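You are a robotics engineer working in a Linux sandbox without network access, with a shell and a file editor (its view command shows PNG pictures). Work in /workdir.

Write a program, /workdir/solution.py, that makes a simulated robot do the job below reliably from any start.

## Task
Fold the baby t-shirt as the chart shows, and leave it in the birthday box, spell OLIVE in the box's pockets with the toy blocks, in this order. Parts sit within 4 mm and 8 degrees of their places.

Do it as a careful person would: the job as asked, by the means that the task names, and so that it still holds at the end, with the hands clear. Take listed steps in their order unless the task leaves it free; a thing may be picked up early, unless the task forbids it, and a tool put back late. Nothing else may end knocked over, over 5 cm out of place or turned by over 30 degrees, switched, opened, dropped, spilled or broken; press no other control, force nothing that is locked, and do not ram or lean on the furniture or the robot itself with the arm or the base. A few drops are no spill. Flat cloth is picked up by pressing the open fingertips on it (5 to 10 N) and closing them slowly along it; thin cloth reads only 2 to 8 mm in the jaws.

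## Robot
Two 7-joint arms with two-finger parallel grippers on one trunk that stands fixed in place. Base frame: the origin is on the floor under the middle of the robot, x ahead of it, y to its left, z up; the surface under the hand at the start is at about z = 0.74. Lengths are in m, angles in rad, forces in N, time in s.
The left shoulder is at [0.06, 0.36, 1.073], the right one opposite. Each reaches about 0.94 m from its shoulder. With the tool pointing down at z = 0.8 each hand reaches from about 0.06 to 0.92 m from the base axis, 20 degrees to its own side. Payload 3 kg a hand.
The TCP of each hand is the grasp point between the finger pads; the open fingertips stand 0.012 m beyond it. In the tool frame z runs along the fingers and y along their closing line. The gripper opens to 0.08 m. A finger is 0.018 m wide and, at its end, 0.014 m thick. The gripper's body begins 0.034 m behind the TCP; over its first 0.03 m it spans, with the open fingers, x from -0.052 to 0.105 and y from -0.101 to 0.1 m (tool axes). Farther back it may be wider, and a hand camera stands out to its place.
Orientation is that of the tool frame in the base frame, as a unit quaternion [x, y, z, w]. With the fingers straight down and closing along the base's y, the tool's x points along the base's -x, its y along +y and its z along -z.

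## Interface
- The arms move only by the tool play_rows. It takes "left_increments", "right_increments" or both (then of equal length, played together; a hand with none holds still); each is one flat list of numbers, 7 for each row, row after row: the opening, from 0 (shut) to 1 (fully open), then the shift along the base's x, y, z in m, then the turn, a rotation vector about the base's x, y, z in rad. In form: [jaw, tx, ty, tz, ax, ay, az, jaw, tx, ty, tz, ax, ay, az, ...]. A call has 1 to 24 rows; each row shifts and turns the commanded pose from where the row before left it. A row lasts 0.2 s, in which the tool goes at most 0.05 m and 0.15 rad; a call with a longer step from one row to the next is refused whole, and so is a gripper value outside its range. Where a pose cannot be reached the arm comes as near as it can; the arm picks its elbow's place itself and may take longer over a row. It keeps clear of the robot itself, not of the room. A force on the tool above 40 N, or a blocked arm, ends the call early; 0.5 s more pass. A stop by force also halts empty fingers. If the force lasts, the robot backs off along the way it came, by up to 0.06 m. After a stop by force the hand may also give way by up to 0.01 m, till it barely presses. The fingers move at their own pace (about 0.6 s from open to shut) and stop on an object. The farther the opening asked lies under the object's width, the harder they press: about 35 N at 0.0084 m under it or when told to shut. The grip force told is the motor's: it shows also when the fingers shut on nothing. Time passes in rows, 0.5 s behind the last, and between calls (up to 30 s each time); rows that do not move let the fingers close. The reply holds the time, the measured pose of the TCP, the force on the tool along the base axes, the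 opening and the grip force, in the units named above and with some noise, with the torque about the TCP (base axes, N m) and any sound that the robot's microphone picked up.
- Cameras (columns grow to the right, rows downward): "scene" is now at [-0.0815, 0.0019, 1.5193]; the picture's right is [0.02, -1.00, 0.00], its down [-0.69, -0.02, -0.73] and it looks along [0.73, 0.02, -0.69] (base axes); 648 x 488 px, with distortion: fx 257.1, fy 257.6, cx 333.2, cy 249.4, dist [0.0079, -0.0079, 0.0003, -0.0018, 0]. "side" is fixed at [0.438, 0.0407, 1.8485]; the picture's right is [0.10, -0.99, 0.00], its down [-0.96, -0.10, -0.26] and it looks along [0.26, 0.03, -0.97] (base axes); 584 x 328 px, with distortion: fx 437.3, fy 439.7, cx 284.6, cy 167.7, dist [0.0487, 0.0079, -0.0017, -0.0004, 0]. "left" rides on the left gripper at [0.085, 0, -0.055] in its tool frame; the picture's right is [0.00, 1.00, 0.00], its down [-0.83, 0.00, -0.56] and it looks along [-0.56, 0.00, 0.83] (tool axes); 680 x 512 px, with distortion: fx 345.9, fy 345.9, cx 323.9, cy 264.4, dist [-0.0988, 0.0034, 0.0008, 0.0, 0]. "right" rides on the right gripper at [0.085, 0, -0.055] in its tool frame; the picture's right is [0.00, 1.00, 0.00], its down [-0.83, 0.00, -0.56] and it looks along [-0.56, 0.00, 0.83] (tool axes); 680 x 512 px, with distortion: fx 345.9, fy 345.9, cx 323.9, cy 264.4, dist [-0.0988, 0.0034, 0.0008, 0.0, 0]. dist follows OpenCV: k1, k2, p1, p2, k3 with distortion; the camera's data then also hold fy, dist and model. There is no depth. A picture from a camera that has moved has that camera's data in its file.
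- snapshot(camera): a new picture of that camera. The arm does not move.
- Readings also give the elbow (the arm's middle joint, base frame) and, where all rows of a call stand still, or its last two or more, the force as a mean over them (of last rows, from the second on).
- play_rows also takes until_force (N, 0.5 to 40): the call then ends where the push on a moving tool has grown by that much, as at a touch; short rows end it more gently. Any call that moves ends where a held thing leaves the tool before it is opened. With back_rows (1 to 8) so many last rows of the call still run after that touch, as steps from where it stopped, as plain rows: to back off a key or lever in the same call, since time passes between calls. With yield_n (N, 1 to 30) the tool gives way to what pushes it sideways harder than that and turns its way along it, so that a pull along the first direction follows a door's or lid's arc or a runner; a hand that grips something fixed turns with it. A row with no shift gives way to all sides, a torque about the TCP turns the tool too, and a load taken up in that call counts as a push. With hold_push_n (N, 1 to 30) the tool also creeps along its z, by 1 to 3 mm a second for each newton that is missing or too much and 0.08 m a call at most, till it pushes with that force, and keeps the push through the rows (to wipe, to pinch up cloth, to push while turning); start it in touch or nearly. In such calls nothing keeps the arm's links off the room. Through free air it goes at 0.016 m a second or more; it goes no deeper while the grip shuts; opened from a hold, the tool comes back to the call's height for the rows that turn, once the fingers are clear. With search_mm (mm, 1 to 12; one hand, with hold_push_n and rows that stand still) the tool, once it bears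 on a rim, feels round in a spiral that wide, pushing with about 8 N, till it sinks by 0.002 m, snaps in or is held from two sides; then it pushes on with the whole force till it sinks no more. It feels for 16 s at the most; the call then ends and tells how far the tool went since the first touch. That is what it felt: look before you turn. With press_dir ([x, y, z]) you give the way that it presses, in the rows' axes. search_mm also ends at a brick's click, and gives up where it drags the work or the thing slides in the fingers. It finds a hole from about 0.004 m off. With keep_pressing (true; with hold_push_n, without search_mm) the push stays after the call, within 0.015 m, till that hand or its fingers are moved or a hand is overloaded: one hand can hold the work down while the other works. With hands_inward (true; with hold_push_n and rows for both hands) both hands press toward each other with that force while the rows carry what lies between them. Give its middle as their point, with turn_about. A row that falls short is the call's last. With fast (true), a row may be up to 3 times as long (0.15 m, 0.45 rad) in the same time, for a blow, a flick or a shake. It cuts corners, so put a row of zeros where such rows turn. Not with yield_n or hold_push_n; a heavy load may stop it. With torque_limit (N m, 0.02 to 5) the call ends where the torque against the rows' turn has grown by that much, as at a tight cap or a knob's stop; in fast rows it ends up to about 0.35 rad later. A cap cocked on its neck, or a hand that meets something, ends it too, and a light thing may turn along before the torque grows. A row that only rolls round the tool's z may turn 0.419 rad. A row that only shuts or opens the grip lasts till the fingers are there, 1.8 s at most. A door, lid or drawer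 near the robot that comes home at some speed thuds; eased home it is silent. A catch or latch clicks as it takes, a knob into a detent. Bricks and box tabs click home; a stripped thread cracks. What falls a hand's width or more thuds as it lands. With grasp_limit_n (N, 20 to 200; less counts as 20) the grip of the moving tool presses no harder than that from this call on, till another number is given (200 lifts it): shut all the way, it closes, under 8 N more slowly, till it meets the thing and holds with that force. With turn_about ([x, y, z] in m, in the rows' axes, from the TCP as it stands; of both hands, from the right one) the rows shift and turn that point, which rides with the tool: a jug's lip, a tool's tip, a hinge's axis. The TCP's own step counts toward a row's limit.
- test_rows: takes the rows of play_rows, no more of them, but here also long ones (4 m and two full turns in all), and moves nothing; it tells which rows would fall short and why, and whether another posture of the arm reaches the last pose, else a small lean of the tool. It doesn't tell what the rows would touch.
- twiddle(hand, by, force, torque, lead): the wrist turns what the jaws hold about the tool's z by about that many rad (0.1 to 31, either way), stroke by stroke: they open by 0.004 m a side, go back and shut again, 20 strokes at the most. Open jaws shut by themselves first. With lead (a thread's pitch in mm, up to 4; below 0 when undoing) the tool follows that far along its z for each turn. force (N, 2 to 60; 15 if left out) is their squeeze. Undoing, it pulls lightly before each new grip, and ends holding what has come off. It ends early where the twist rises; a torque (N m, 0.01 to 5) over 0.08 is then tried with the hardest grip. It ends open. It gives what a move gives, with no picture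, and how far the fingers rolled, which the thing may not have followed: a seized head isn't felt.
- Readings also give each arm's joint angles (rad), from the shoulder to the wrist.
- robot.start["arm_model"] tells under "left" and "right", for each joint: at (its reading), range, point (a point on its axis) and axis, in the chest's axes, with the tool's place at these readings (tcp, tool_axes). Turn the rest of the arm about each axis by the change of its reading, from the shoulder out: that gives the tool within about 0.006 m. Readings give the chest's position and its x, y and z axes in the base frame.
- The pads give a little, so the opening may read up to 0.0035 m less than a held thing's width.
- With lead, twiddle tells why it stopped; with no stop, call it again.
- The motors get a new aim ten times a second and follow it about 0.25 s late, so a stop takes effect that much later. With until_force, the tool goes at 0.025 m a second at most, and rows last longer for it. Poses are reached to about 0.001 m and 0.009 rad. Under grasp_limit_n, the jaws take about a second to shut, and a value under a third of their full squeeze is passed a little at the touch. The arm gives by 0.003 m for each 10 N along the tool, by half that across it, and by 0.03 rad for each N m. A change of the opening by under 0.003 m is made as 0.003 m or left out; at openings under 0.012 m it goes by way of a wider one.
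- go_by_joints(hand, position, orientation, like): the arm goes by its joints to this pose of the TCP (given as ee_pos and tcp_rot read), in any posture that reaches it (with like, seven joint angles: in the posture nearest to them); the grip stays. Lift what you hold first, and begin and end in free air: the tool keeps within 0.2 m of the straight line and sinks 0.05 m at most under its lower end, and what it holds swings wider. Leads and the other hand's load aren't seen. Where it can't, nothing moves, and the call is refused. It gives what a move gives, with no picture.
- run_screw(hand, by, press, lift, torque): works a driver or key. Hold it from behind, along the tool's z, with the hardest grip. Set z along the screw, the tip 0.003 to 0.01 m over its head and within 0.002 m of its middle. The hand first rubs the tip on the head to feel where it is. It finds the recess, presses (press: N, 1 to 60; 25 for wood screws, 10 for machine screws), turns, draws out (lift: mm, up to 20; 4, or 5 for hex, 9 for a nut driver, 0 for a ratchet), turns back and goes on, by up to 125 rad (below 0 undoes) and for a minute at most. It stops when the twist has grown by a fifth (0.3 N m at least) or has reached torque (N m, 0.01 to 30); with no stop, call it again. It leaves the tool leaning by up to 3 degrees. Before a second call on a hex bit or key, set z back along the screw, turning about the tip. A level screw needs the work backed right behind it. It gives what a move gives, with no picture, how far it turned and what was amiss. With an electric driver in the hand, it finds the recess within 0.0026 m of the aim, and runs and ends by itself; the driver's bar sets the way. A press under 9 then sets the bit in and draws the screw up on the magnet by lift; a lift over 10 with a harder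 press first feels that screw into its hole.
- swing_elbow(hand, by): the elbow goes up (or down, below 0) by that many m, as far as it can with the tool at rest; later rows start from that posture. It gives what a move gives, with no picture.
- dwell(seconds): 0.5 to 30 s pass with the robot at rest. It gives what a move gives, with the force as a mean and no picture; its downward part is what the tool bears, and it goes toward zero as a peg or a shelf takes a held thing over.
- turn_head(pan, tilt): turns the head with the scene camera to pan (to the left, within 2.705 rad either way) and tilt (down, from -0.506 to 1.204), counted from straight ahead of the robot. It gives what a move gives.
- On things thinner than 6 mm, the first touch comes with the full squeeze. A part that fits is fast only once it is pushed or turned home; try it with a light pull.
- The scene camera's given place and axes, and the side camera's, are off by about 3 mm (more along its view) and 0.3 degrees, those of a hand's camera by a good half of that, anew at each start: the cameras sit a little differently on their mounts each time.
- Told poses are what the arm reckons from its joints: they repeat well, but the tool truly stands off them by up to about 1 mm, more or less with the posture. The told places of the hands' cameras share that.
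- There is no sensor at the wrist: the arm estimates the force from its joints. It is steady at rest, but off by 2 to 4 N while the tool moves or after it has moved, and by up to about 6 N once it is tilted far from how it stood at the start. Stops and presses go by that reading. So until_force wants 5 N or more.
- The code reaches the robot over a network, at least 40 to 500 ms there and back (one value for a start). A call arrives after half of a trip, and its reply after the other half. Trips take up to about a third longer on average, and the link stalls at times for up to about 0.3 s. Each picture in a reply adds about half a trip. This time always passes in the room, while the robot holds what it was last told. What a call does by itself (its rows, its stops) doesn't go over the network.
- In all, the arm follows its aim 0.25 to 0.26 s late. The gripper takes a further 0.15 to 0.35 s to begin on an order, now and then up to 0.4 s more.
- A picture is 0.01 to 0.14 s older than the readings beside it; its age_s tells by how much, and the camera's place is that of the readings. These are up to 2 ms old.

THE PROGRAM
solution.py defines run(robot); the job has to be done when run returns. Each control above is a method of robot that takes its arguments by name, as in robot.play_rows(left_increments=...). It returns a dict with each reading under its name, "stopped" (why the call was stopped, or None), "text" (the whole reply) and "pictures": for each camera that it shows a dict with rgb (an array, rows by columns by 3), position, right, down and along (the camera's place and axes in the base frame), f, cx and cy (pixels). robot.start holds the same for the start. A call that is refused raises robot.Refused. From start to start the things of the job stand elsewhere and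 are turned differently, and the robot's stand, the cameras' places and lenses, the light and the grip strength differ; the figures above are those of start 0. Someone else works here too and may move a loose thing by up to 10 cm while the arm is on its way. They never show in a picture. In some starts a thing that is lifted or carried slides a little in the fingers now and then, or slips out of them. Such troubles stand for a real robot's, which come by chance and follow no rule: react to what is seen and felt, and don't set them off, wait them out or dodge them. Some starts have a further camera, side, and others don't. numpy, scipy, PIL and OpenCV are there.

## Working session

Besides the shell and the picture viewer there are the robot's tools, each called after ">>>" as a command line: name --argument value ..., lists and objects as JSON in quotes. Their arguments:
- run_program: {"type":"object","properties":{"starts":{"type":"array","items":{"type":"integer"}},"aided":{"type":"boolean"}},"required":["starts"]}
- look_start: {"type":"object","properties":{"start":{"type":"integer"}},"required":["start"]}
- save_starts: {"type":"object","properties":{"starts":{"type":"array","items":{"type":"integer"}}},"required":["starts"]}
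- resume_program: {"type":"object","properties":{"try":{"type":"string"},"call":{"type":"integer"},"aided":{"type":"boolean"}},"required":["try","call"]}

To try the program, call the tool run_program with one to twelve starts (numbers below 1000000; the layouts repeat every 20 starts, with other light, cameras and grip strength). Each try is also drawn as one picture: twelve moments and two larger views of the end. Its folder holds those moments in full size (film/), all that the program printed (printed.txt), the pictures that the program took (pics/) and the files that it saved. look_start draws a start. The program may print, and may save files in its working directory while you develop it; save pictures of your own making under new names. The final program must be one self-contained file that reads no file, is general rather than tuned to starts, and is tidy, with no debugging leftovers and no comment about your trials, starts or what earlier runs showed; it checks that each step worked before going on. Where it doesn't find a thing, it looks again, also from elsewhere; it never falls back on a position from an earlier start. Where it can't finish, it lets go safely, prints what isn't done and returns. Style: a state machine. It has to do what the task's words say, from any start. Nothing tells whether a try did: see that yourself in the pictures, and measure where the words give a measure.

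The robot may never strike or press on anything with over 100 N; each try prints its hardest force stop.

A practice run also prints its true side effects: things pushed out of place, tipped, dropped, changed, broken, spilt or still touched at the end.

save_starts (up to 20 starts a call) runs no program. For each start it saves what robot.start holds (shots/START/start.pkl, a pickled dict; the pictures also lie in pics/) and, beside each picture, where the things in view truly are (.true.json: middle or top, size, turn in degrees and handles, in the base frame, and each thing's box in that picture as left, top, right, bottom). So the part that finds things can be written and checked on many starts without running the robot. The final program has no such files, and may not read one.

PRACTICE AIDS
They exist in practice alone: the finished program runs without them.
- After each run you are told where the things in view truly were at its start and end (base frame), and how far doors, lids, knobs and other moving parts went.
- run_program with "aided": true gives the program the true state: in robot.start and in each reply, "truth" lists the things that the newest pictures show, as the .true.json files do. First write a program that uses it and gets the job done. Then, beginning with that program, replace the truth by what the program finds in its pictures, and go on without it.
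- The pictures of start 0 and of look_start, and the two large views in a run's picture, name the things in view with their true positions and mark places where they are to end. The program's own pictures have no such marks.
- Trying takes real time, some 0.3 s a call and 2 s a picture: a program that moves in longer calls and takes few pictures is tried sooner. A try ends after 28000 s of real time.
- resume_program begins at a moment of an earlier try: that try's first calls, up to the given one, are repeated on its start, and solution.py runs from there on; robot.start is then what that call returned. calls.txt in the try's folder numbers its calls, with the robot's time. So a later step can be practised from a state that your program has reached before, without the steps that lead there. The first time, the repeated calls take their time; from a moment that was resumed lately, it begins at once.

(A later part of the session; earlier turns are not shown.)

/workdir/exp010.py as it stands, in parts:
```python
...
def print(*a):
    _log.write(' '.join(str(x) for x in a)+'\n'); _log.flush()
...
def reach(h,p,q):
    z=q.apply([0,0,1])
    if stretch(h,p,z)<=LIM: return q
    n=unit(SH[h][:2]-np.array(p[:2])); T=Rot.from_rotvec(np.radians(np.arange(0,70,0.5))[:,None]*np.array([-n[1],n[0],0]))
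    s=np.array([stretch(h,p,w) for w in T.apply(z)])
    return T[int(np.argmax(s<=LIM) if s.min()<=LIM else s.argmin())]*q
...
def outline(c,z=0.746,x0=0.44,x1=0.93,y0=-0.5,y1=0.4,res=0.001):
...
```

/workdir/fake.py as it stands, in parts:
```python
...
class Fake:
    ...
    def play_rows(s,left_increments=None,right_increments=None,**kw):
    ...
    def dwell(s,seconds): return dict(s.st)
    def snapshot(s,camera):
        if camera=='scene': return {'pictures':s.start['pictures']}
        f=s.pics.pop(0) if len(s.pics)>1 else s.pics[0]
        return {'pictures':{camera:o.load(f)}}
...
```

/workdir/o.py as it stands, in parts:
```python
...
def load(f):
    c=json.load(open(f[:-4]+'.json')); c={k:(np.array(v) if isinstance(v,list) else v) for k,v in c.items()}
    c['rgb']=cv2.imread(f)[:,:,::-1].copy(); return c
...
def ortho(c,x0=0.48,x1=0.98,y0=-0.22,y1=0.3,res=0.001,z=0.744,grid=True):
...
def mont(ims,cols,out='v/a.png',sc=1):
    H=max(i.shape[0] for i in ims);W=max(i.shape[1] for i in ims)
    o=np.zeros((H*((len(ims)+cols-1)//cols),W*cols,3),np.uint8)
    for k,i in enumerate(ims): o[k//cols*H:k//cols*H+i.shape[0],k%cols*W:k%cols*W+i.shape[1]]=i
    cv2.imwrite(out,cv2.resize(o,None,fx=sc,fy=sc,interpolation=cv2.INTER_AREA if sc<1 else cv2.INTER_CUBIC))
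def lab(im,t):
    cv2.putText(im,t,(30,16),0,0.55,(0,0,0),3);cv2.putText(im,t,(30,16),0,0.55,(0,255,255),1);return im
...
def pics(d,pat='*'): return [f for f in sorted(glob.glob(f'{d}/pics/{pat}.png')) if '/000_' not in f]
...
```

```bash
mkdir -p /workdir/src && cd /workdir && cat > src/a_base.py <<'E'
"""Fold the baby t-shirt into the birthday box, then spell OLIVE in the box's pockets.

The job is a state machine (class Job). Every state looks, acts and names the next state;
the next look is the check of what the last state did.
Lengths are in m, angles in degrees, forces in N.
"""
import cv2
import numpy as np
from scipy.optimize import least_squares
from scipy.spatial import cKDTree
from scipy.spatial.transform import Rotation

# ---------------------------------------------------------------- robot and table

HANDS = ("left", "right")
SIDE = {"left": 1, "right": -1}
SHOULDER = {"left": np.array([0.06, 0.36, 1.073]), "right": np.array([0.06, -0.36, 1.073])}
WRIST_BACK, WRIST_ASIDE, MAX_STRETCH = 0.207, 0.088, 0.708
CAMERA_ON_TOOL = np.array([0.085, 0.0, -0.055])
FINGERS_DOWN = Rotation.from_quat([0, 1, 0, 0])
FULL_OPENING = 0.08
TABLE = 0.74


class Trouble(Exception):
    """A step did not work out."""


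class Slipped(Trouble):
    """What a hand held has left it."""


# ---------------------------------------------------------------- plane geometry

def unit(v):
    v = np.asarray(v, float)
    return v / max(np.linalg.norm(v), 1e-9)


def heading(angle):
    return np.array([np.cos(np.radians(angle)), np.sin(np.radians(angle))])


def angle_of(v):
    return np.degrees(np.arctan2(v[1], v[0]))


def turned(points, angle):
    c, s = heading(angle)
    return np.asarray(points, float) @ np.array([[c, s], [-s, c]])


def wrapped(angle, middle=0.0, period=360.0):
    return (angle - middle + period / 2) % period - period / 2 + middle


def extreme(points, direction):
    return points[np.argmax(points @ np.asarray(direction, float))]


class Frame:
    """A place on the table: an origin, an axis u, and an axis v to the left of u."""

    def __init__(self, origin, angle):
        self.origin, self.angle = np.array(origin, float), float(angle)
        self.u, self.v = heading(angle), heading(angle + 90)

    def world(self, points):
        return turned(points, self.angle) + self.origin

    def local(self, points):
        return turned(np.asarray(points) - self.origin, -self.angle)

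    def toward(self, other, part):
        return Frame(self.origin + part * (other.origin - self.origin),
                     self.angle + part * wrapped(other.angle - self.angle))


# ---------------------------------------------------------------- arms

def pose(place, z, yaw, lean=(0, 0)):
    """A tool pose. At yaw 0 the jaws close along y; lean tells where the wrist tips, and how far."""
    return np.array([place[0], place[1], z, yaw, lean[0], lean[1]], float)


def raised(p, by):
    return p + [0, 0, by, 0, 0, 0]


def at_height(p, z):
    return raised(p, z - p[2])


def swing(lean):
    lean = np.radians(lean)
    return Rotation.from_rotvec(np.stack([-lean[..., 1], lean[..., 0], 0 * lean[..., 0]], -1))


def rotation_of(p):
    return swing(p[4:]) * Rotation.from_euler("z", p[3], degrees=True) * FINGERS_DOWN


def stretch(hand, position, leans):
    """How far the arm has to stretch for a tool position, for each of the leans."""
    axis = swing(leans).apply([0, 0, -1])
    back = SHOULDER[hand] - (position - WRIST_BACK * axis)
    along = (back * axis).sum(-1)
    aside = np.linalg.norm(back - along[..., None] * axis, axis=-1)
    return np.hypot(along, aside - WRIST_ASIDE)


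def in_reach(hand, p):
    """The pose, leaned toward the shoulder as far as is needed to reach it."""
    leans = p[4:] + np.arange(0, 56, 0.5)[:, None] * unit(SHOULDER[hand][:2] - p[:2])
    good = stretch(hand, p[:3], leans) <= MAX_STRETCH
    if not good.any():
        raise Trouble(f"{np.round(p[:3], 2)} is out of the {hand} hand's reach")
    return np.concatenate([p[:4], leans[np.argmax(good)]])


def camera_pose(place, z, yaw, tip=0.0):
    """The tool pose that puts a hand's camera at a place, tipped toward looking straight down."""
    p = pose(place, z, yaw, tip * heading(yaw))
    p[:3] -= rotation_of(p).apply(CAMERA_ON_TOOL)
    return p


class Arms:
    """Moves the two hands through poses and keeps the newest readings."""

    def __init__(self, robot):
        self.robot = robot
        self.reading = robot.start if "left_ee_pos" in robot.start else robot.dwell(seconds=0.5)
        self.jaw = {h: 0.0 if self.grip(h) > 3 else min(1.0, self.width(h) / FULL_OPENING) for h in HANDS}

    def width(self, hand):
        return self.reading[hand + "_width"]

    def grip(self, hand):
        return self.reading[hand + "_grip_force"]

    def pose(self, hand):
        rotation = Rotation.from_quat(self.reading[hand + "_tcp_rot"])
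        up = -rotation.apply([0, 0, 1])
        lean = np.degrees(np.arccos(min(up[2], 1.0))) * unit(up[:2])
        ahead = -(swing(lean).inv() * rotation).apply([1, 0, 0])
        yaw = wrapped(angle_of(ahead), -70 * SIDE[hand])
        return np.array([*self.reading[hand + "_ee_pos"], yaw, *lean])

    def picture(self, camera):
        return self.robot.snapshot(camera=camera)["pictures"][camera]

    def play(self, rows, **options):
        """Plays rows (a list for each hand); tells why they were stopped, or None."""
        count = len(next(iter(rows.values())))
        for first in range(0, count, 24):
            part = {h: rows[h][first:first + 24] for h in rows}
            increments = {h + "_increments": [float(x) for row in part[h] for x in row] for h in part}
            self.reading = self.robot.play_rows(**increments, **options)
            self.jaw.update({h: part[h][-1][0] for h in part})
            if self.reading["stopped"]:
                return self.reading["stopped"]
        return None

    def set_jaws(self, hands, *openings, **options):
        return self.play({h: [[opening] + [0] * 6 for opening in openings] for h in hands}, **options)

    @staticmethod
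    def leg(hand, start, end, count):
        """Shifts and turns that lead from one pose to another in so many rows."""
        poses = [start] + [in_reach(hand, start + (end - start) * k / count) for k in range(1, count)] + [end]
        turns = [rotation_of(p) for p in poses]
        return np.array([[*(q[:3] - p[:3]), *(b * a.inv()).as_rotvec()]
                         for p, q, a, b in zip(poses, poses[1:], turns, turns[1:])])

    def move(self, paths, jaw=None, step=0.049, **options):
        """Takes each hand through its list of poses, in step with the other."""
        now = {h: self.pose(h) for h in paths}
        rows = {h: [] for h in paths}
        for goals in zip(*paths.values()):
            goal = {h: in_reach(h, p) for h, p in zip(paths, goals)}
            count = int(max(max(np.linalg.norm(goal[h][:3] - now[h][:3]) / step,
                                np.linalg.norm(goal[h][3:] - now[h][3:]) / 8.4) for h in paths)) + 1
            while True:
                legs = {h: self.leg(h, now[h], goal[h], count) for h in paths}
                if max(np.linalg.norm(leg[:, 3:], axis=1).max() for leg in legs.values()) < 0.149:
                    break
                count += 1
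                if count > 80:
                    raise Trouble("there is no smooth way to a pose")
            for h in paths:
                opening = jaw.get(h) if isinstance(jaw, dict) else jaw
                rows[h] += [[self.jaw[h] if opening is None else opening, *row] for row in legs[h]]
            now = goal
        stopped = self.play(rows, **options)
        if stopped and "left the tool" in stopped:
            raise Slipped(stopped)
        if stopped and "until_force" not in options:
            raise Trouble(stopped)
        if not options and any(np.linalg.norm(self.pose(h)[:3] - now[h][:3]) > 0.01 for h in paths):
            raise Trouble("a hand fell short of its pose")
        return stopped

    def go(self, hand, *poses, **options):
        return self.move({hand: poses}, **options)

    def rise(self, hands, z):
        low = [h for h in hands if self.pose(h)[2] < z - 0.005]
        if low:
            self.move({h: [at_height(self.pose(h), z)] for h in low})


# ---------------------------------------------------------------- pictures

def project(picture, points):
    """Pixels of points in the base frame."""
    ray = points - np.asarray(picture["position"])
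    depth = np.maximum(ray @ np.asarray(picture["along"]), 1e-3)
    x, y = ray @ np.asarray(picture["right"]) / depth, ray @ np.asarray(picture["down"]) / depth
    k1, k2, p1, p2, k3 = picture.get("dist", [0] * 5)
    r2 = np.minimum(x * x + y * y, 2.5)
    gain = 1 + r2 * (k1 + r2 * (k2 + r2 * k3))
    column = picture["cx"] + picture["f"] * (x * gain + 2 * p1 * x * y + p2 * (r2 + 2 * x * x))
    row = picture["cy"] + picture.get("fy", picture["f"]) * (y * gain + p1 * (r2 + 2 * y * y) + 2 * p2 * x * y)
    return np.stack([column, row], -1)


def colours_at(picture, points):
    """The picture's colours at a two-dimensional array of points; black where it does not reach."""
    pixels = project(picture, points).astype(np.float32)
    return cv2.remap(picture["rgb"].astype(np.float32), pixels[..., 0], pixels[..., 1], cv2.INTER_LINEAR)


class TopView:
    """A picture redrawn as seen from straight above, true to scale at height z. Rows run along x."""

    def __init__(self, picture, z, middle, half, pixel=0.001, blur=1.0):
        self.pixel = pixel
        self.corner = np.asarray(middle, float) - half
        x, y = (np.arange(0, 2 * h, pixel) for h in np.broadcast_to(half, 2))
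        self.places = np.stack(np.meshgrid(x, y, indexing="ij"), -1) + self.corner
        image = colours_at(picture, np.dstack([self.places, np.full(self.places.shape[:2], z)]))
        self.seen = image.sum(-1) > 0
        self.image = cv2.GaussianBlur(image, (0, 0), blur)
        self.r, self.g, self.b = np.moveaxis(self.image / (self.image.sum(-1, keepdims=True) + 20), -1, 0)

    def outlines(self, mask, least_area=0.0):
        """The outlines of a mask's patches, the largest first."""
        contours, _ = cv2.findContours(mask.astype(np.uint8), cv2.RETR_EXTERNAL, cv2.CHAIN_APPROX_NONE)
        contours = [c for c in contours if cv2.contourArea(c) * self.pixel ** 2 > least_area]
        return [c[:, 0, ::-1] * self.pixel + self.corner for c in sorted(contours, key=cv2.contourArea, reverse=True)]


def opened(mask, size):
    return cv2.morphologyEx(mask.astype(np.uint8), cv2.MORPH_OPEN, np.ones((size, size))) > 0


def closed(mask, size):
    return cv2.morphologyEx(mask.astype(np.uint8), cv2.MORPH_CLOSE, np.ones((size, size))) > 0


def area_of(outline):
    return cv2.contourArea(outline.astype(np.float32))


def middle_of(outline):
    moments = cv2.moments((outline * 1000).astype(np.float32))
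    return np.array([moments["m10"], moments["m01"]]) / moments["m00"] / 1000


E
cat > src/b_shirt_vision.py <<'E'
# ---------------------------------------------------------------- seeing the shirt

# The flat shirt's left half: u runs from the hem to the collar, whose tips lie at u = 0.
SHIRT_HALF = np.array([[-0.012, 0.0], [-0.008, 0.028], [0.0, 0.042], [-0.022, 0.075], [-0.073, 0.205],
                       [-0.146, 0.172], [-0.141, 0.131], [-0.340, 0.124], [-0.340, 0.0]])
SHIRT_LENGTH, HEM_HALF = 0.34, 0.124


def along_polygon(corners, spacing=0.005):
    return np.concatenate([np.linspace(a, b, int(np.linalg.norm(b - a) / spacing) + 1, endpoint=False)
                           for a, b in zip(corners, corners[1:])])


SHIRT_EDGE = np.concatenate([along_polygon(SHIRT_HALF), along_polygon(SHIRT_HALF * [1, -1])])


def shirt_outline(picture, near, z, pixel=0.001, half=0.33):
    view = TopView(picture, z, near, half, pixel)
    teal = (view.g - view.r > 0.07) & (np.abs(view.b - view.g) < 0.065)
    outlines = view.outlines(opened(teal, 3), 0.008)
    return outlines[0] if outlines else None


def table_edge(picture, y):
    """The x at which the wood begins, or None."""
    view = TopView(picture, TABLE, (0.55, y), (0.2, 0.25), 0.002)
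    wood = (view.r - view.b > 0.035) & (view.r > view.g)
    floor = view.seen & (view.b > view.r - 0.01) & (view.g - view.r < 0.05)
    steps = np.array([(wood[k:k + 6].mean(0) * floor[k - 6:k].mean(0)).mean() for k in range(6, len(wood) - 6)])
    return view.places[6 + np.argmax(steps), 0, 0] if steps.max() > 0.15 else None


def fit_shirt(outline, edge, template=SHIRT_EDGE, guesses=range(0, 360, 30)):
    """Lays the flat shirt's edge on an outline; gives its frame and the share of the edge that fits."""
    tree = cKDTree(outline)

    def misses(x):
        points = Frame(x[:2], x[2]).world(template)
        return np.where(points[:, 0] > edge + 0.005, tree.query(points)[0], 0.004)

    def share(x):
        on_table = Frame(x[:2], x[2]).world(template)[:, 0] > edge + 0.005
        return (misses(x)[on_table] < 0.007).sum() / max(on_table.sum(), 0.7 * len(template))

    fits = []
    for angle in guesses:
        x = np.array([*(middle_of(outline) + 0.17 * heading(angle)), angle])
        for scale in (0.02, 0.003):
            x = least_squares(misses, x, loss="cauchy", f_scale=scale, x_scale=[0.01, 0.01, 3],
                              diff_step=1e-3, max_nfev=25).x
        fits.append(x)
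    best = max(fits, key=share)
    return Frame(best[:2], best[2]), share(best)


def reach_at(points, u, side, band=0.004):
    """How far an outline (in a frame's axes) reaches to one side at a given u."""
    near = points[np.abs(points[:, 0] - u) < band]
    if not len(near):
        raise Trouble("the shirt is shorter than it should be")
    return (side * near[:, 1]).max()


def end_at(points, v, side):
    """How far an outline (in a frame's axes) reaches ahead (side 1) or back (-1) at a given v."""
    return side * reach_at(points[:, ::-1], v, side)


def fit_band(outline, angle, trim=(0.02, 0.04)):
    """The frame of a band of cloth that runs about along angle, with its origin in the middle."""
    frame = Frame(middle_of(outline), angle)
    for _ in range(3):
        points = frame.local(outline)
        stations = np.linspace(points[:, 0].min() + trim[0], points[:, 0].max() - trim[1], 20)
        middles = [(reach_at(points, u, 1) - reach_at(points, u, -1)) / 2 for u in stations]
        slope, offset = np.polyfit(stations, middles, 1)
        frame = Frame(frame.world([0, offset]), frame.angle + np.degrees(np.arctan(slope)))
    return frame


E
cat src/a_base.py src/b_shirt_vision.py > vis.py; cat > t5.py <<'E'
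import o,sys,cv2,numpy as np,time,glob
from vis import *
ims=[]
for f in sys.argv[1:]:
    c=o.load(f); t=time.time()
    P=shirt_outline(c,(0.68,0.05),0.744); e=table_edge(c,0.05)
    F,s=fit_shirt(P,e or 0.52,guesses=[80,110])
    L=F.local(P)
    print(f,'edge',e,F.origin.round(3),round(F.angle,1),round(s,2),'t',round(time.time()-t,2),'far',[round(reach_at(L,u,-1),3) for u in(-0.03,-0.1,-0.2,-0.26,-0.32)],'near',[round(reach_at(L,u,1),3) for u in(-0.2,-0.26,-0.32)])
    im=o.ortho(c,x0=0.47,x1=0.92,y0=-0.2,y1=0.27,z=0.744,grid=False)
    for p in F.world(SHIRT_EDGE): cv2.circle(im,(int((0.27-p[1])*1000),int((0.92-p[0])*1000)),1,(0,0,255),-1)
    ims.append(o.lab(im,f[5:-4]))
o.mont(ims,4)
E
python3 t5.py runs/008_start{2,4,6,8,11,13}/pics/02[01]_left.png runs/008_start{0,3}/pics/01[12]_left.png runs/008_start{3,10}/pics/02[01]_left.png runs/008_start{1,3}/pics/0[34]0_left.png
```

```text
runs/008_start2/pics/020_left.png edge 0.518 [0.64  0.223] 103.1 0.92 t 0.1 far [np.float64(0.084), np.float64(0.195), np.float64(0.131), np.float64(0.126), np.float64(0.123)] near [np.float64(0.129), np.float64(0.127), np.float64(0.12)]
runs/008_start4/pics/021_left.png edge 0.526 [0.647 0.207] 102.1 0.9 t 0.1 far [np.float64(0.088), np.float64(0.195), np.float64(0.129), np.float64(0.126), np.float64(0.125)] near [np.float64(0.123), np.float64(0.12), np.float64(0.115)]Traceback (most recent call last):
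  File "/workdir/t5.py", line 5, in <module>
    c=o.load(f); t=time.time()
  File "/workdir/o.py", line 3, in load
    c=json.load(open(f[:-4]+'.json')); c={k:(np.array(v) if isinstance(v,list) else v) for k,v in c.items()}
                ~~~~^^^^^^^^^^^^^^^^
FileNotFoundError: [Errno 2] No such file or directory: 'runs/008_start6/pics/02[01]_left.json'
```

View /workdir/v/a.png

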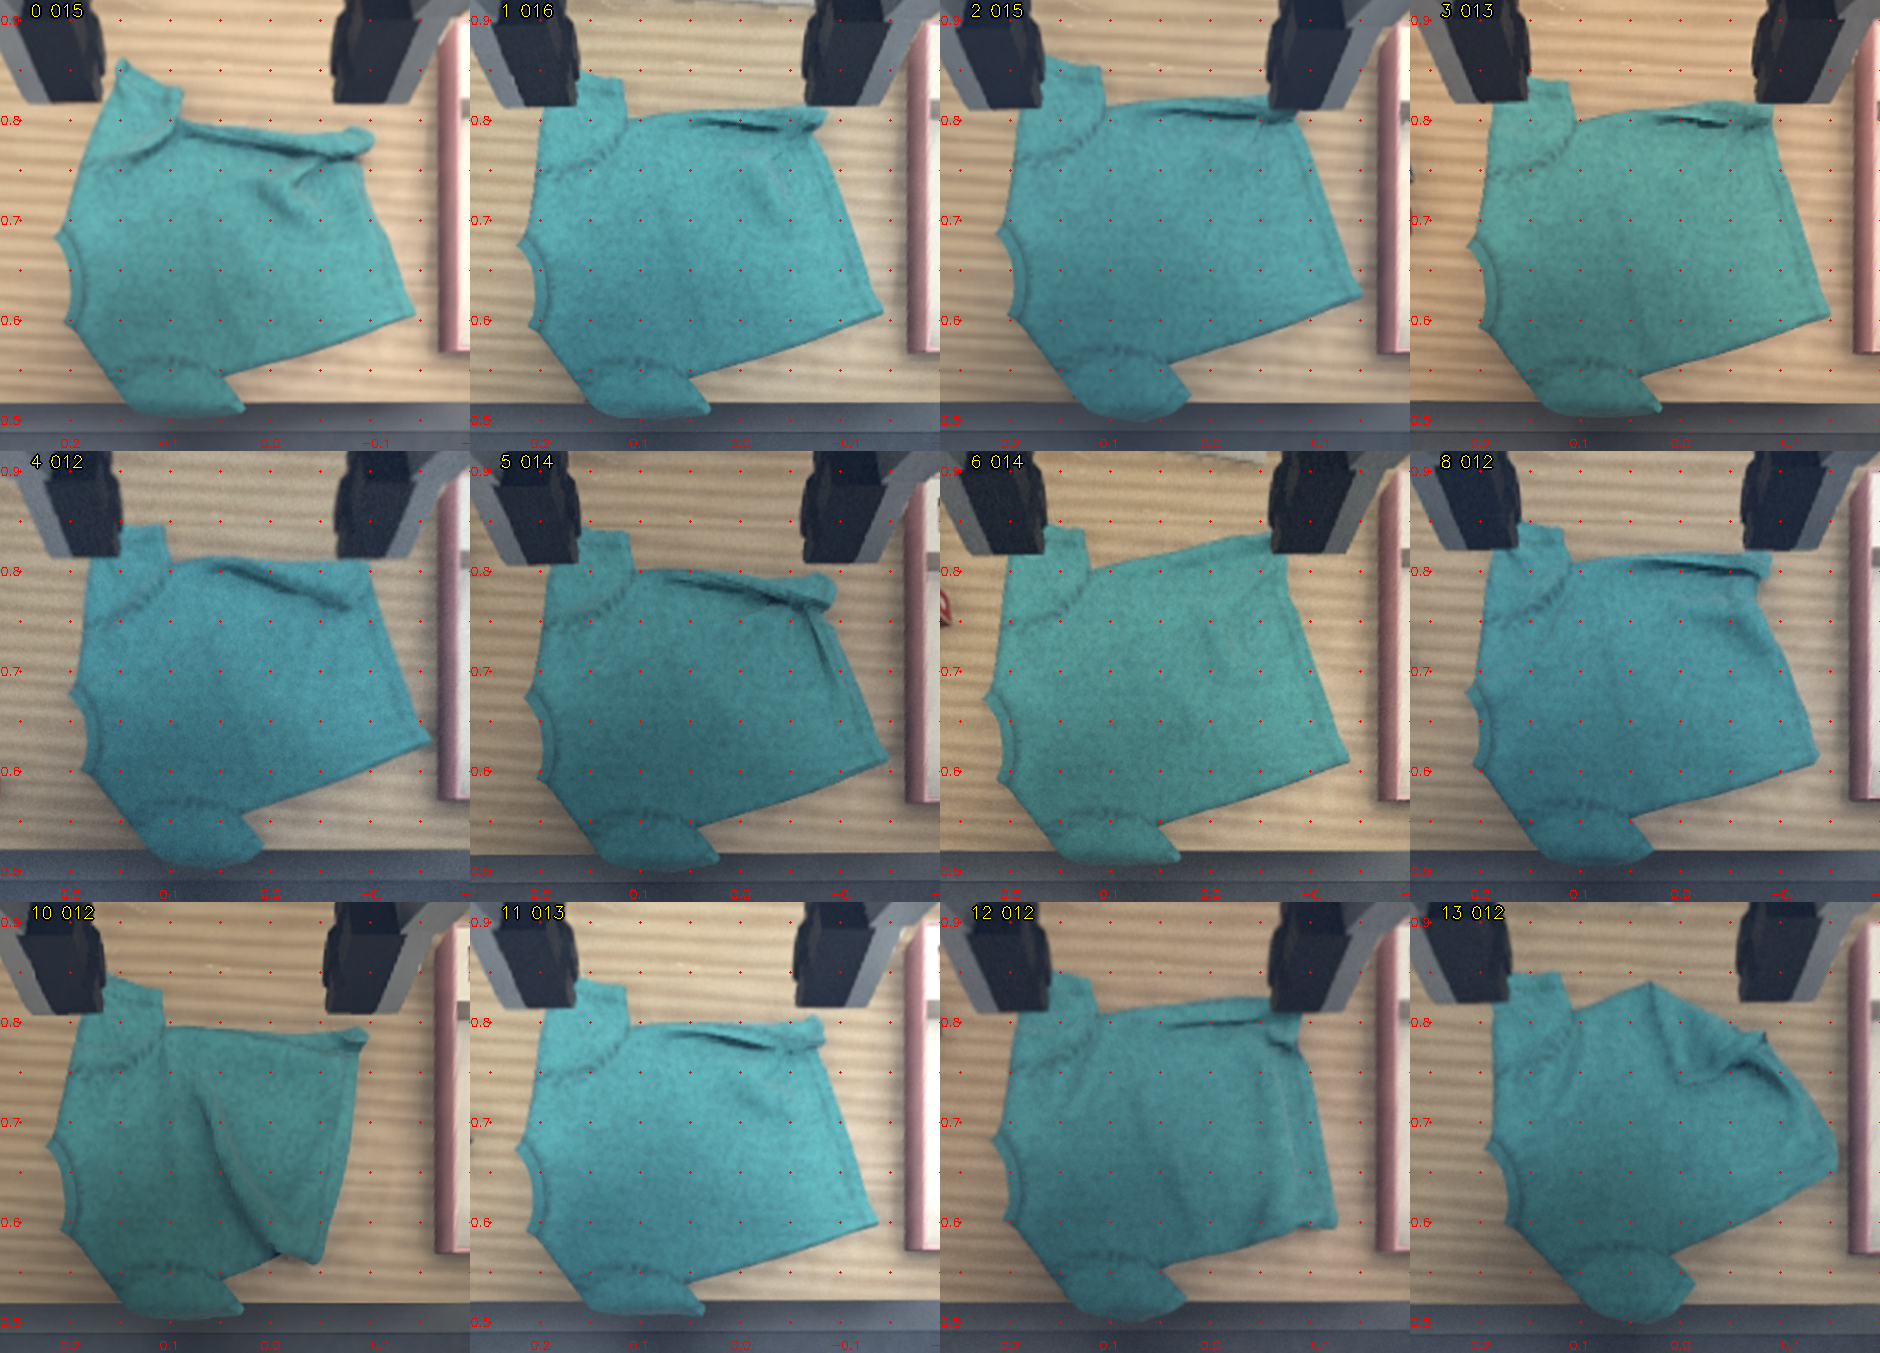

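```bash
cd /workdir; cat > t5.py <<'E'
import o,sys,cv2,numpy as np,time,glob
from vis import *
np.set_printoptions(precision=3,suppress=True)
ims=[]
for k,i in [(2,1),(4,1),(6,1),(8,1),(11,1),(13,1),(0,0),(3,0),(3,1),(10,1),(3,2),(4,3)]:
    f=o.pics(f'runs/008_start{k}','*left')[i]
    c=o.load(f); t=time.time()
    P=shirt_outline(c,(0.68,0.05),0.744); e=table_edge(c,0.05)
    half=len(ims)>=8
    F,s=fit_shirt(P,e or 0.52,SHIRT_EDGE[SHIRT_EDGE[:,1]>-0.055] if half else SHIRT_EDGE,guesses=[80,110])
    L=F.local(P)
    print(k,i,'edge',round(e,3),F.origin.round(3),round(F.angle,1),round(s,2),'t',round(time.time()-t,2),'far',np.array([reach_at(L,u,-1) for u in(-0.03,-0.1,-0.2,-0.26,-0.32)]),'near',np.array([reach_at(L,u,1) for u in(-0.2,-0.26,-0.32)]))
    im=o.ortho(c,x0=0.47,x1=0.92,y0=-0.2,y1=0.27,z=0.744,grid=False)
    for p in F.world(SHIRT_EDGE): cv2.circle(im,(int((0.27-p[1])*1000),int((0.92-p[0])*1000)),1,(0,0,255),-1)
    ims.append(o.lab(im,f[5:-4]))
o.mont(ims,4)
E
python3 t5.py
```

```text
2 1 edge 0.518 [0.64  0.223] 103.1 0.92 t 0.09 far [0.084 0.195 0.131 0.126 0.123] near [0.129 0.127 0.12 ]
4 1 edge 0.526 [0.647 0.207] 102.1 0.9 t 0.09 far [0.088 0.195 0.129 0.126 0.125] near [0.123 0.12  0.115]
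6 1 edge 0.52 [0.644 0.223] 102.4 0.95 t 0.09 far [0.084 0.196 0.13  0.127 0.123] near [0.129 0.127 0.121]
8 1 edge 0.522 [0.648 0.221] 100.9 0.91 t 0.08 far [0.089 0.194 0.13  0.127 0.127] near [0.129 0.128 0.124]
11 1 edge 0.522 [0.646 0.214] 102.2 0.86 t 0.07 far [0.084 0.194 0.128 0.126 0.132] near [0.126 0.126 0.121]
13 1 edge 0.52 [0.646 0.211] 102.3 0.92 t 0.08 far [0.086 0.192 0.128 0.126 0.13 ] near [0.128 0.126 0.123]
0 0 edge 0.516 [0.643 0.225] 102.0 0.68 t 0.09 far [0.079 0.194 0.13  0.118 0.105] near [0.129 0.126 0.118]
3 0 edge 0.516 [0.646 0.209] 100.4 0.74 t 0.09 far [0.088 0.195 0.127 0.111 0.096] near [0.126 0.122 0.115]
3 1 edge 0.516 [0.646 0.214] 102.3 0.91 t 0.07 far [0.071 0.068 0.062 0.068 0.074] near [0.128 0.128 0.125]
10 1 edge 0.52 [0.645 0.223] 100.9 0.85 t 0.07 far [0.064 0.077 0.072 0.076 0.082] near [0.129 0.128 0.124]
3 2 edge 0.516 [0.712 0.222] 98.7 0.91 t 0.08 far [0.071 0.071 0.071 0.076 0.079] near [0.128 0.127 0.125]
4 3 edge 0.524 [0.687 0.21 ] 103.1 0.92 t 0.09 far [0.075 0.08  0.075 0.076 0.075] near [0.128 0.128 0.124]
```

View /workdir/v/a.png

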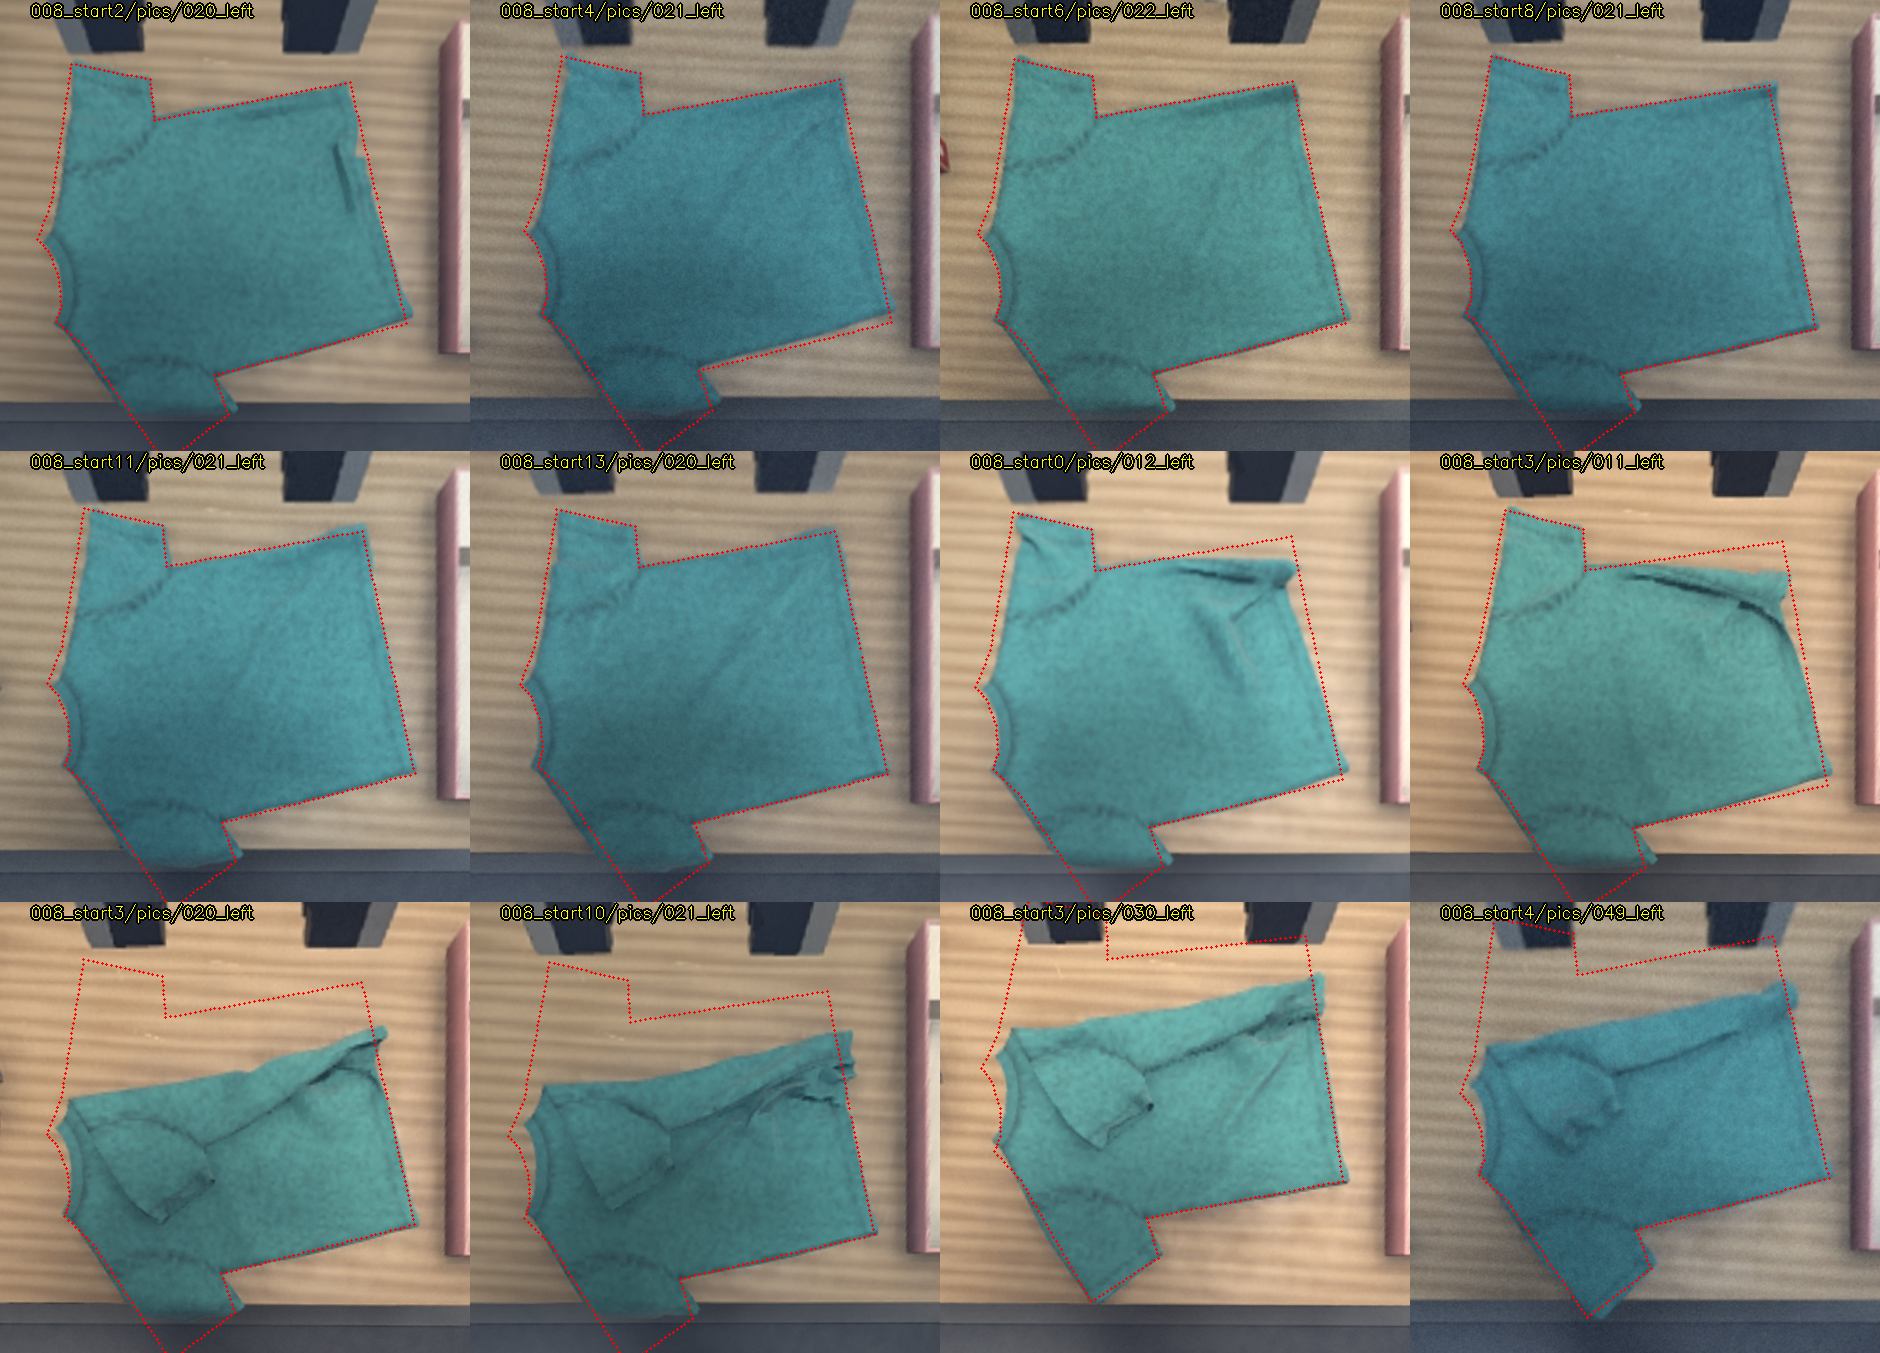

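```bash
cd /workdir; cat > t6.py <<'E'
import o,cv2,numpy as np,pickle
from vis import *
ims=[]
for k,h in [(0,'left'),(1,'left'),(2,'right'),(4,'right'),(7,'left'),(12,'right')]:
    s=pickle.load(open(f'shots/{k}/start.pkl','rb')); c=s['pictures'][h]
    R=Rotation.from_quat(s[h+'_tcp_rot']); p=np.array(s[h+'_ee_pos'])
    Z,Y=np.meshgrid(np.arange(0.03,-0.03,-0.0002),np.arange(-0.08,0.08,0.0002),indexing='ij')
    P=R.apply(np.stack([np.full_like(Y,0.009),Y,Z],-1).reshape(-1,3)).reshape(*Y.shape,3)+p
    im=colours_at(c,P); im=(255*(im/255)**0.6).astype(np.uint8)[:,:,::-1].copy()
    for y in (-0.054,-0.04,0.04,0.054): cv2.line(im,(int((y+0.08)/0.0002),0),(int((y+0.08)/0.0002),60),(0,0,255))
    cv2.line(im,(250,90),(550,90),(0,0,255)); cv2.line(im,(0,90),(80,90),(0,0,255))
    print(k,h,R.inv().apply(np.array(c['position'])-p).round(4),c['f'],c['rgb'].shape,s[h+'_width'])
    ims.append(im)
o.mont(ims,2)
E
python3 t6.py
```

```text
0 left [ 0.0855  0.0003 -0.0553] 345.9 (512, 680, 3) 0.08
1 left [ 0.0855  0.0002 -0.0554] 345.9 (512, 680, 3) 0.08
2 right [ 0.0848  0.0001 -0.0544] 345.9 (512, 680, 3) 0.0801
4 right [ 0.0857  0.0001 -0.0539] 345.9 (512, 680, 3) 0.08
7 left [ 0.0852  0.0005 -0.0551] 345.9 (512, 680, 3) 0.0799
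12 right [ 0.0852 -0.001  -0.0538] 345.9 (512, 680, 3) 0.08
```

View /workdir/v/a.png

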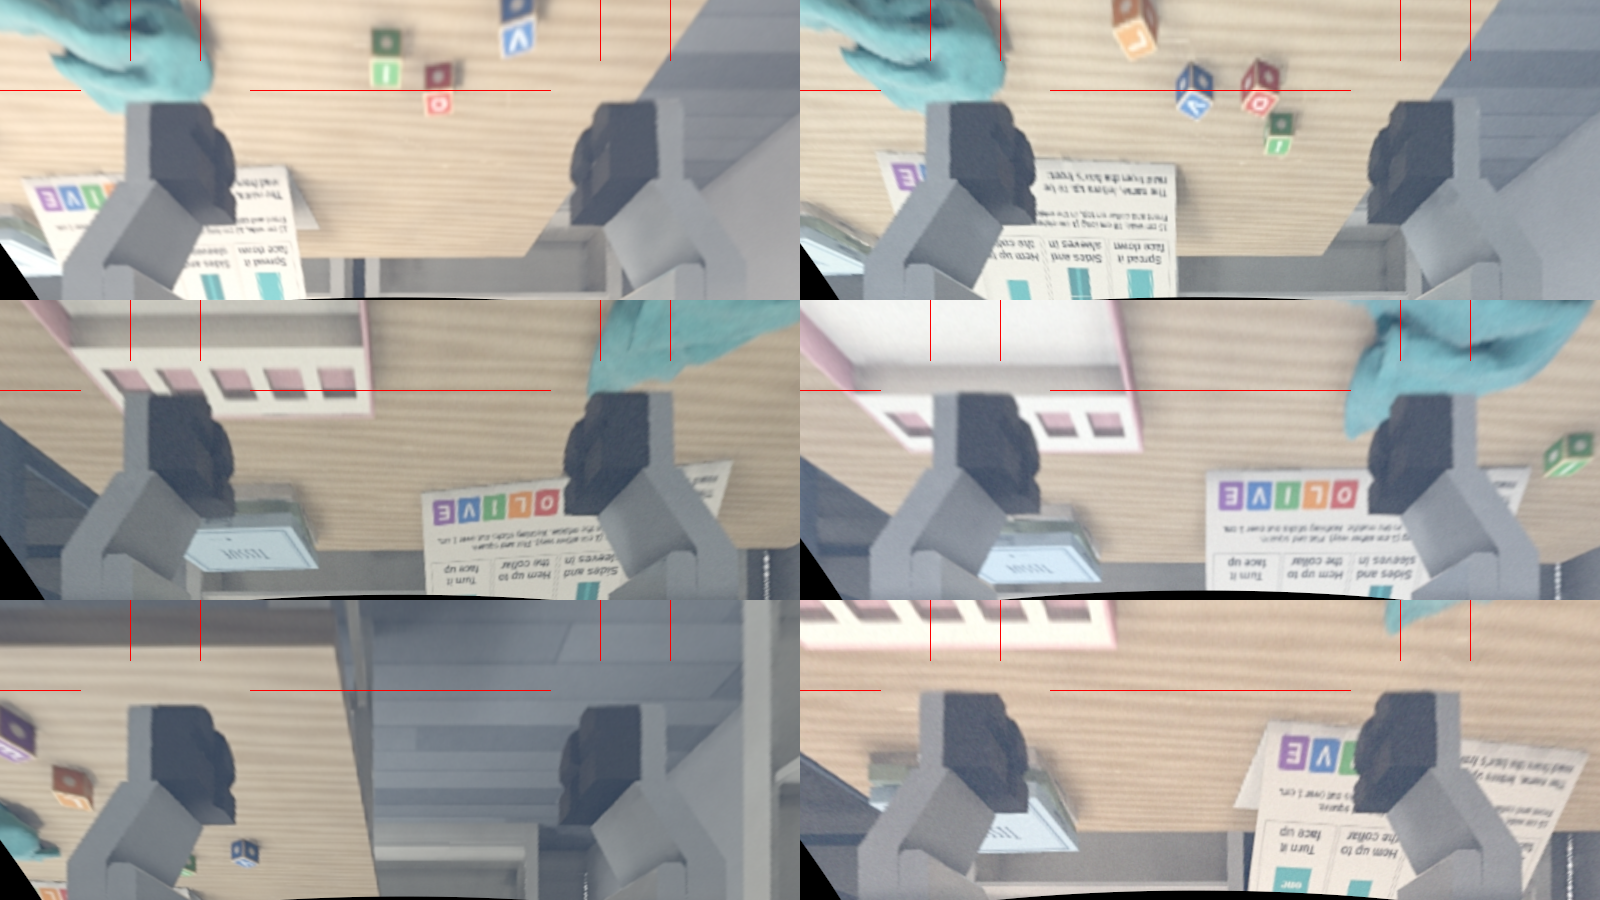

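```bash
cd /workdir; cat > t6.py <<'E'
import o,cv2,numpy as np,pickle,json
from vis import *
np.set_printoptions(precision=2,suppress=True)
def peak(vals,pos):
    k=int(np.clip(np.argmax(vals),1,len(vals)-2)); a,b,c=vals[k-1:k+2]
    return pos[k]+(pos[1]-pos[0])*0.5*(a-c)/(a-2*b+c)
def marks(c):
    cam=dict(c,position=CAMERA_ON_TOOL,right=[0,1,0],down=[-0.829,0,-0.559],along=[-0.559,0,0.829])
    z,y=np.arange(-0.008,0.022,0.0002),np.arange(-0.06,0.06,0.0002)
    Z,Y=np.meshgrid(z,y,indexing='ij')
    g=cv2.GaussianBlur(colours_at(cam,np.dstack([np.full_like(Y,0.009),Y,Z])).mean(-1),(0,0),2)
    gz,gy=np.gradient(g)
    rows=(z>-0.002)&(z<0.005); e=[];t=[]
    for s in (1,-1):
        m=(s*y>0.0455)&(s*y<0.0545)
        a=peak(s*gy[rows].mean(0)[m]/(g[rows].mean(0)[m]+10),y[m]); a=peak((s*gy[rows].mean(0)*(np.abs(y-a)<0.0015))[m],y[m]); e.append(a)
        cols=(s*(a-y)>0.002)&(s*(a-y)<0.007); m=(z>0.004)&(z<0.018); p=gz[:,cols].mean(1)[m]
        t.append((peak(p,z[m]),p.max()))
    return (e[0]+e[1])/2,(e[0]-e[1])/2,max(t,key=lambda x:x[1])[0],t[0][0]-t[1][0]
D=[]
for k in range(20):
  s=pickle.load(open(f'shots/{k}/start.pkl','rb'))
  for h in HANDS:
    c=s['pictures'][h]; R=Rotation.from_quat(s[h+'_tcp_rot']); p=np.array(s[h+'_ee_pos'])
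    m=np.array(marks(c)); D.append((k,h,c,R,p,m))
    print(k,h,m*1000,(R.inv().apply(np.array(c['position'])-p)-CAMERA_ON_TOOL)*1000,R.inv().apply(c['along']).round(4).tolist(),s[h+'_width'])
M=np.array([d[-1] for d in D]); print(M.mean(0)*1000,M.std(0)*1000,np.median(M,0)*1000)
pickle.dump(D,open('v/cal.pkl','wb'))
E
python3 t6.py
```

```text
0 left [ 0.36 50.67 10.06  0.32] [ 0.5  0.3 -0.3] [-0.5626, 0.0003, 0.8268] 0.08
0 right [ 0.68 48.56 10.43  0.86] [-0.2 -0.5  0.4] [-0.5618, 0.0002, 0.8273] 0.08
1 left [-0.01 50.17 10.13  0.16] [ 0.5   0.18 -0.4 ] [-0.5612, 0.0003, 0.8277] 0.08
1 right [ 2.17 50.14 11.4   0.24] [-0.3  -0.17  1.  ] [-0.5614, 0.0, 0.8276] 0.08
2 left [ 1.   50.66 11.97 -0.41] [ 0.2  -0.37 -0.4 ] [-0.5628, 0.0008, 0.8266] 0.0801
2 right [-0.66 50.51 11.73  0.39] [-0.2   0.13  0.6 ] [-0.5639, 0.001, 0.8258] 0.0801
3 left [-2.58 49.62  9.25 -8.36] [ 0.4  -0.68 -0.2 ] [-0.5631, 0.0004, 0.8264] 0.0802
3 right [-1.44 48.99  9.97 -0.21] [-0.5  0.   0.7] [-0.5631, -0.0007, 0.8264] 0.0802
4 left [-1.64 47.5  10.13 -0.35] [-0.31  0.5  -0.07] [-0.5626, -0.0006, 0.8267] 0.08
4 right [ 0.66 49.34 10.64 -0.28] [0.71 0.09 1.07] [-0.5632, 0.0005, 0.8264] 0.08
5 left [-0.16 50.84 12.96  0.16] [ 0.51 -0.53  0.07] [-0.5635, 0.0011, 0.8262] 0.0801
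5 right [ 0.62 49.5   9.38  0.1 ] [-0.39  0.4   1.27] [-0.5633, 0.0, 0.8263] 0.0801
6 left [ 0.26 49.83  9.6   0.02] [-0.5 -0.1  0.1] [-0.5625, 0.0019, 0.8267] 0.0801
6 right [-0.67 50.29 11.37  0.04] [0.1 0.3 0.8] [-0.5616, 0.0017, 0.8275] 0.0801
7 left [-1.28 49.03  9.5  -0.14] [ 0.2  0.5 -0.1] [-0.5618, -0.0009, 0.8273] 0.0799
7 right [ 0.47 50.16  8.88 -0.12] [ 0.09 -0.3   0.83] [-0.5617, -0.0003, 0.8273] 0.0799
8 left [-0.02 48.54  8.91  0.12] [ 0.1 -0.3  0. ] [-0.5625, -0.0007, 0.8268] 0.0799
8 right [ 0.82 49.16  8.9   0.14] [-0.6  0.3  1.2] [-0.563, 0.0, 0.8265] 0.0799
9 left [ 0.58 49.36  9.37  0.08] [-0.1 -0.6  0.1] [-0.5629, -0.0012, 0.8265] 0.0801
9 right [-1.46 49.13  8.07  0.23] [-0.5   0.33  0.9 ] [-0.5622, 0.0, 0.827] 0.0801
10 left [ 1.6  49.52 11.33  0.01] [ 0.01  0.7  -0.13] [-0.563, -0.0012, 0.8265] 0.08
10 right [-1.63 48.45  8.4  -0.05] [ 0.7  -0.31  1.  ] [-0.562, -0.0002, 0.8271] 0.08
11 left [ 1.22 48.53 10.72  0.17] [-0.32 -0.06 -0.34] [-0.5606, -0.0006, 0.828] 0.0799
11 right [ 1.05 48.77 10.2   0.03] [0.3 0.3 0.8] [-0.5615, 0.0, 0.8275] 0.0799
12 left [ 0.01 49.38 10.87 -0.23] [ 0.6  0.6 -0.1] [-0.5634, 0.001, 0.8262] 0.08
12 right [-1.46 49.43 11.11  0.04] [ 0.2  -0.98  1.2 ] [-0.5629, 0.0024, 0.8265] 0.08
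13 left [ 0.88 49.92  9.58 -0.04] [-0.39  0.19 -0.13] [-0.5626, 0.0017, 0.8268] 0.08
13 right [-0.91 49.13  9.22 -0.17] [0.5  0.23 0.9 ] [-0.5613, 0.0013, 0.8277] 0.08
14 left [ 0.95 50.62 10.23  0.52] [-0.51 -0.1  -0.27] [-0.5617, 0.0005, 0.8273] 0.0802
14 right [ 0.19 50.38  9.02  0.3 ] [0.41 0.41 1.27] [-0.5629, 0.0004, 0.8265] 0.0802
15 left [ 0.48 48.95 11.34  0.  ] [ 0.   0.4 -0.1] [-0.5649, -0.0006, 0.8252] 0.08
15 right [-2.25 49.79 10.77  3.62] [ 0.3  -0.47  0.7 ] [-0.5646, 0.0008, 0.8253] 0.08
16 left [-0.73 50.51  9.75  0.11] [ 0.6  0.  -0.2] [-0.5629, 0.0006, 0.8265] 0.0801
16 right [-1.63 50.66 12.7   0.69] [-0.4  -0.03  1.3 ] [-0.563, -0.0004, 0.8265] 0.0801
17 left [ 0.85 49.14 12.5   0.25] [ 0.08  0.5  -0.24] [-0.5623, -0.0007, 0.827] 0.08
17 right [ 1.16 51.55 10.42  0.04] [ 0.39 -0.9   1.33] [-0.5631, -0.0003, 0.8263] 0.08
18 left [ 0.36 48.9  11.38 -0.  ] [ 0.4  -0.06 -0.1 ] [-0.5611, 0.0006, 0.8277] 0.08
18 right [ 0.22 49.16 10.85  0.01] [-0.3  -0.47  0.7 ] [-0.5607, 0.0006, 0.828] 0.08
19 left [-2.46 49.41 12.49 -0.05] [ 0.4  0.  -0.2] [-0.5623, -0.001, 0.827] 0.0801
19 right [-0.86 48.12  9.74  0.06] [-0.61 -0.3   0.63] [-0.5616, -0.0011, 0.8274] 0.0801
[-0.13 49.56 10.38 -0.04] [1.16 0.84 1.2  1.46] [ 0.21 49.42 10.22  0.04]
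```

```bash
cd /workdir; cat > t7.py <<'E'
import cv2,numpy as np,pickle,json
from vis import *
np.set_printoptions(precision=2,suppress=True)
D=pickle.load(open('v/cal.pkl','rb')); A=[];B=[]
for k,h,c,R,p,m in D:
    s=m[1]/0.04956; C=CAMERA_ON_TOOL
    d=np.array([0.076*(1/s-1),-m[0]/s,(0.01038-C[2])-(m[2]-C[2])/s])
    T=json.load(open(f'shots/{k}/pics/000_{h}.true.json'))['things']; res=[]
    for cam in (c,dict(c,position=np.array(c['position'])+R.apply(d))):
        e=[]
        for t in T:
            if 'block' not in t['name']: continue
            b=np.array(t['box'],float)
            if b[0]<30 or b[2]>650 or b[1]<10 or b[3]>480: continue
            P=np.array([[*(turned([x,y],t['yaw'])+t['centre'][:2]),z] for x in(-.016,.016) for y in(-.016,.016) for z in(.74,.772)])
            uv=project(cam,P); e.append((uv.min(0)+uv.max(0))/2-(b[:2]+b[2:])/2)
        res.append(np.mean(e,0) if len(e)>1 else None)
    if res[0] is not None: print(k,h,d*1000,res[0],res[1]); A.append(res[0]);B.append(res[1])
print(np.mean(A,0),np.std(A,0),np.mean(B,0),np.std(B,0))
E
python3 t7.py
```

```text
0 left [-1.66 -0.36  1.74] [-0.81  0.55] [-0.43  0.5 ]
1 left [-0.93  0.01  1.05] [-1.07  0.91] [-1.02  0.96]
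2 left [-1.65 -0.98 -0.14] [-0.72  1.24] [-0.07  0.35]
3 left [-0.09  2.58  1.2 ] [ 3.18 -0.9 ] [ 1.46 -0.3 ]
3 right [ 0.88  1.46 -0.34] [ 1.87 -1.9 ] [ 0.72 -1.59]
4 left [ 3.3   1.71 -2.58] [ 1.18 -1.8 ] [-0.56 -0.47]
5 left [-1.91  0.16 -0.87] [-1.81  2.69] [-1.91  1.14]
5 right [ 0.08 -0.62  0.93] [-0.14 -0.48] [ 0.55 -0.04]
6 left [-0.41 -0.26  1.13] [-0.17 -1.09] [ 0.11 -0.77]Traceback (most recent call last):
  File "/workdir/t7.py", line 13, in <module>
    b=np.array(t['box'],float)
               ~^^^^^^^
KeyError: 'box'
```

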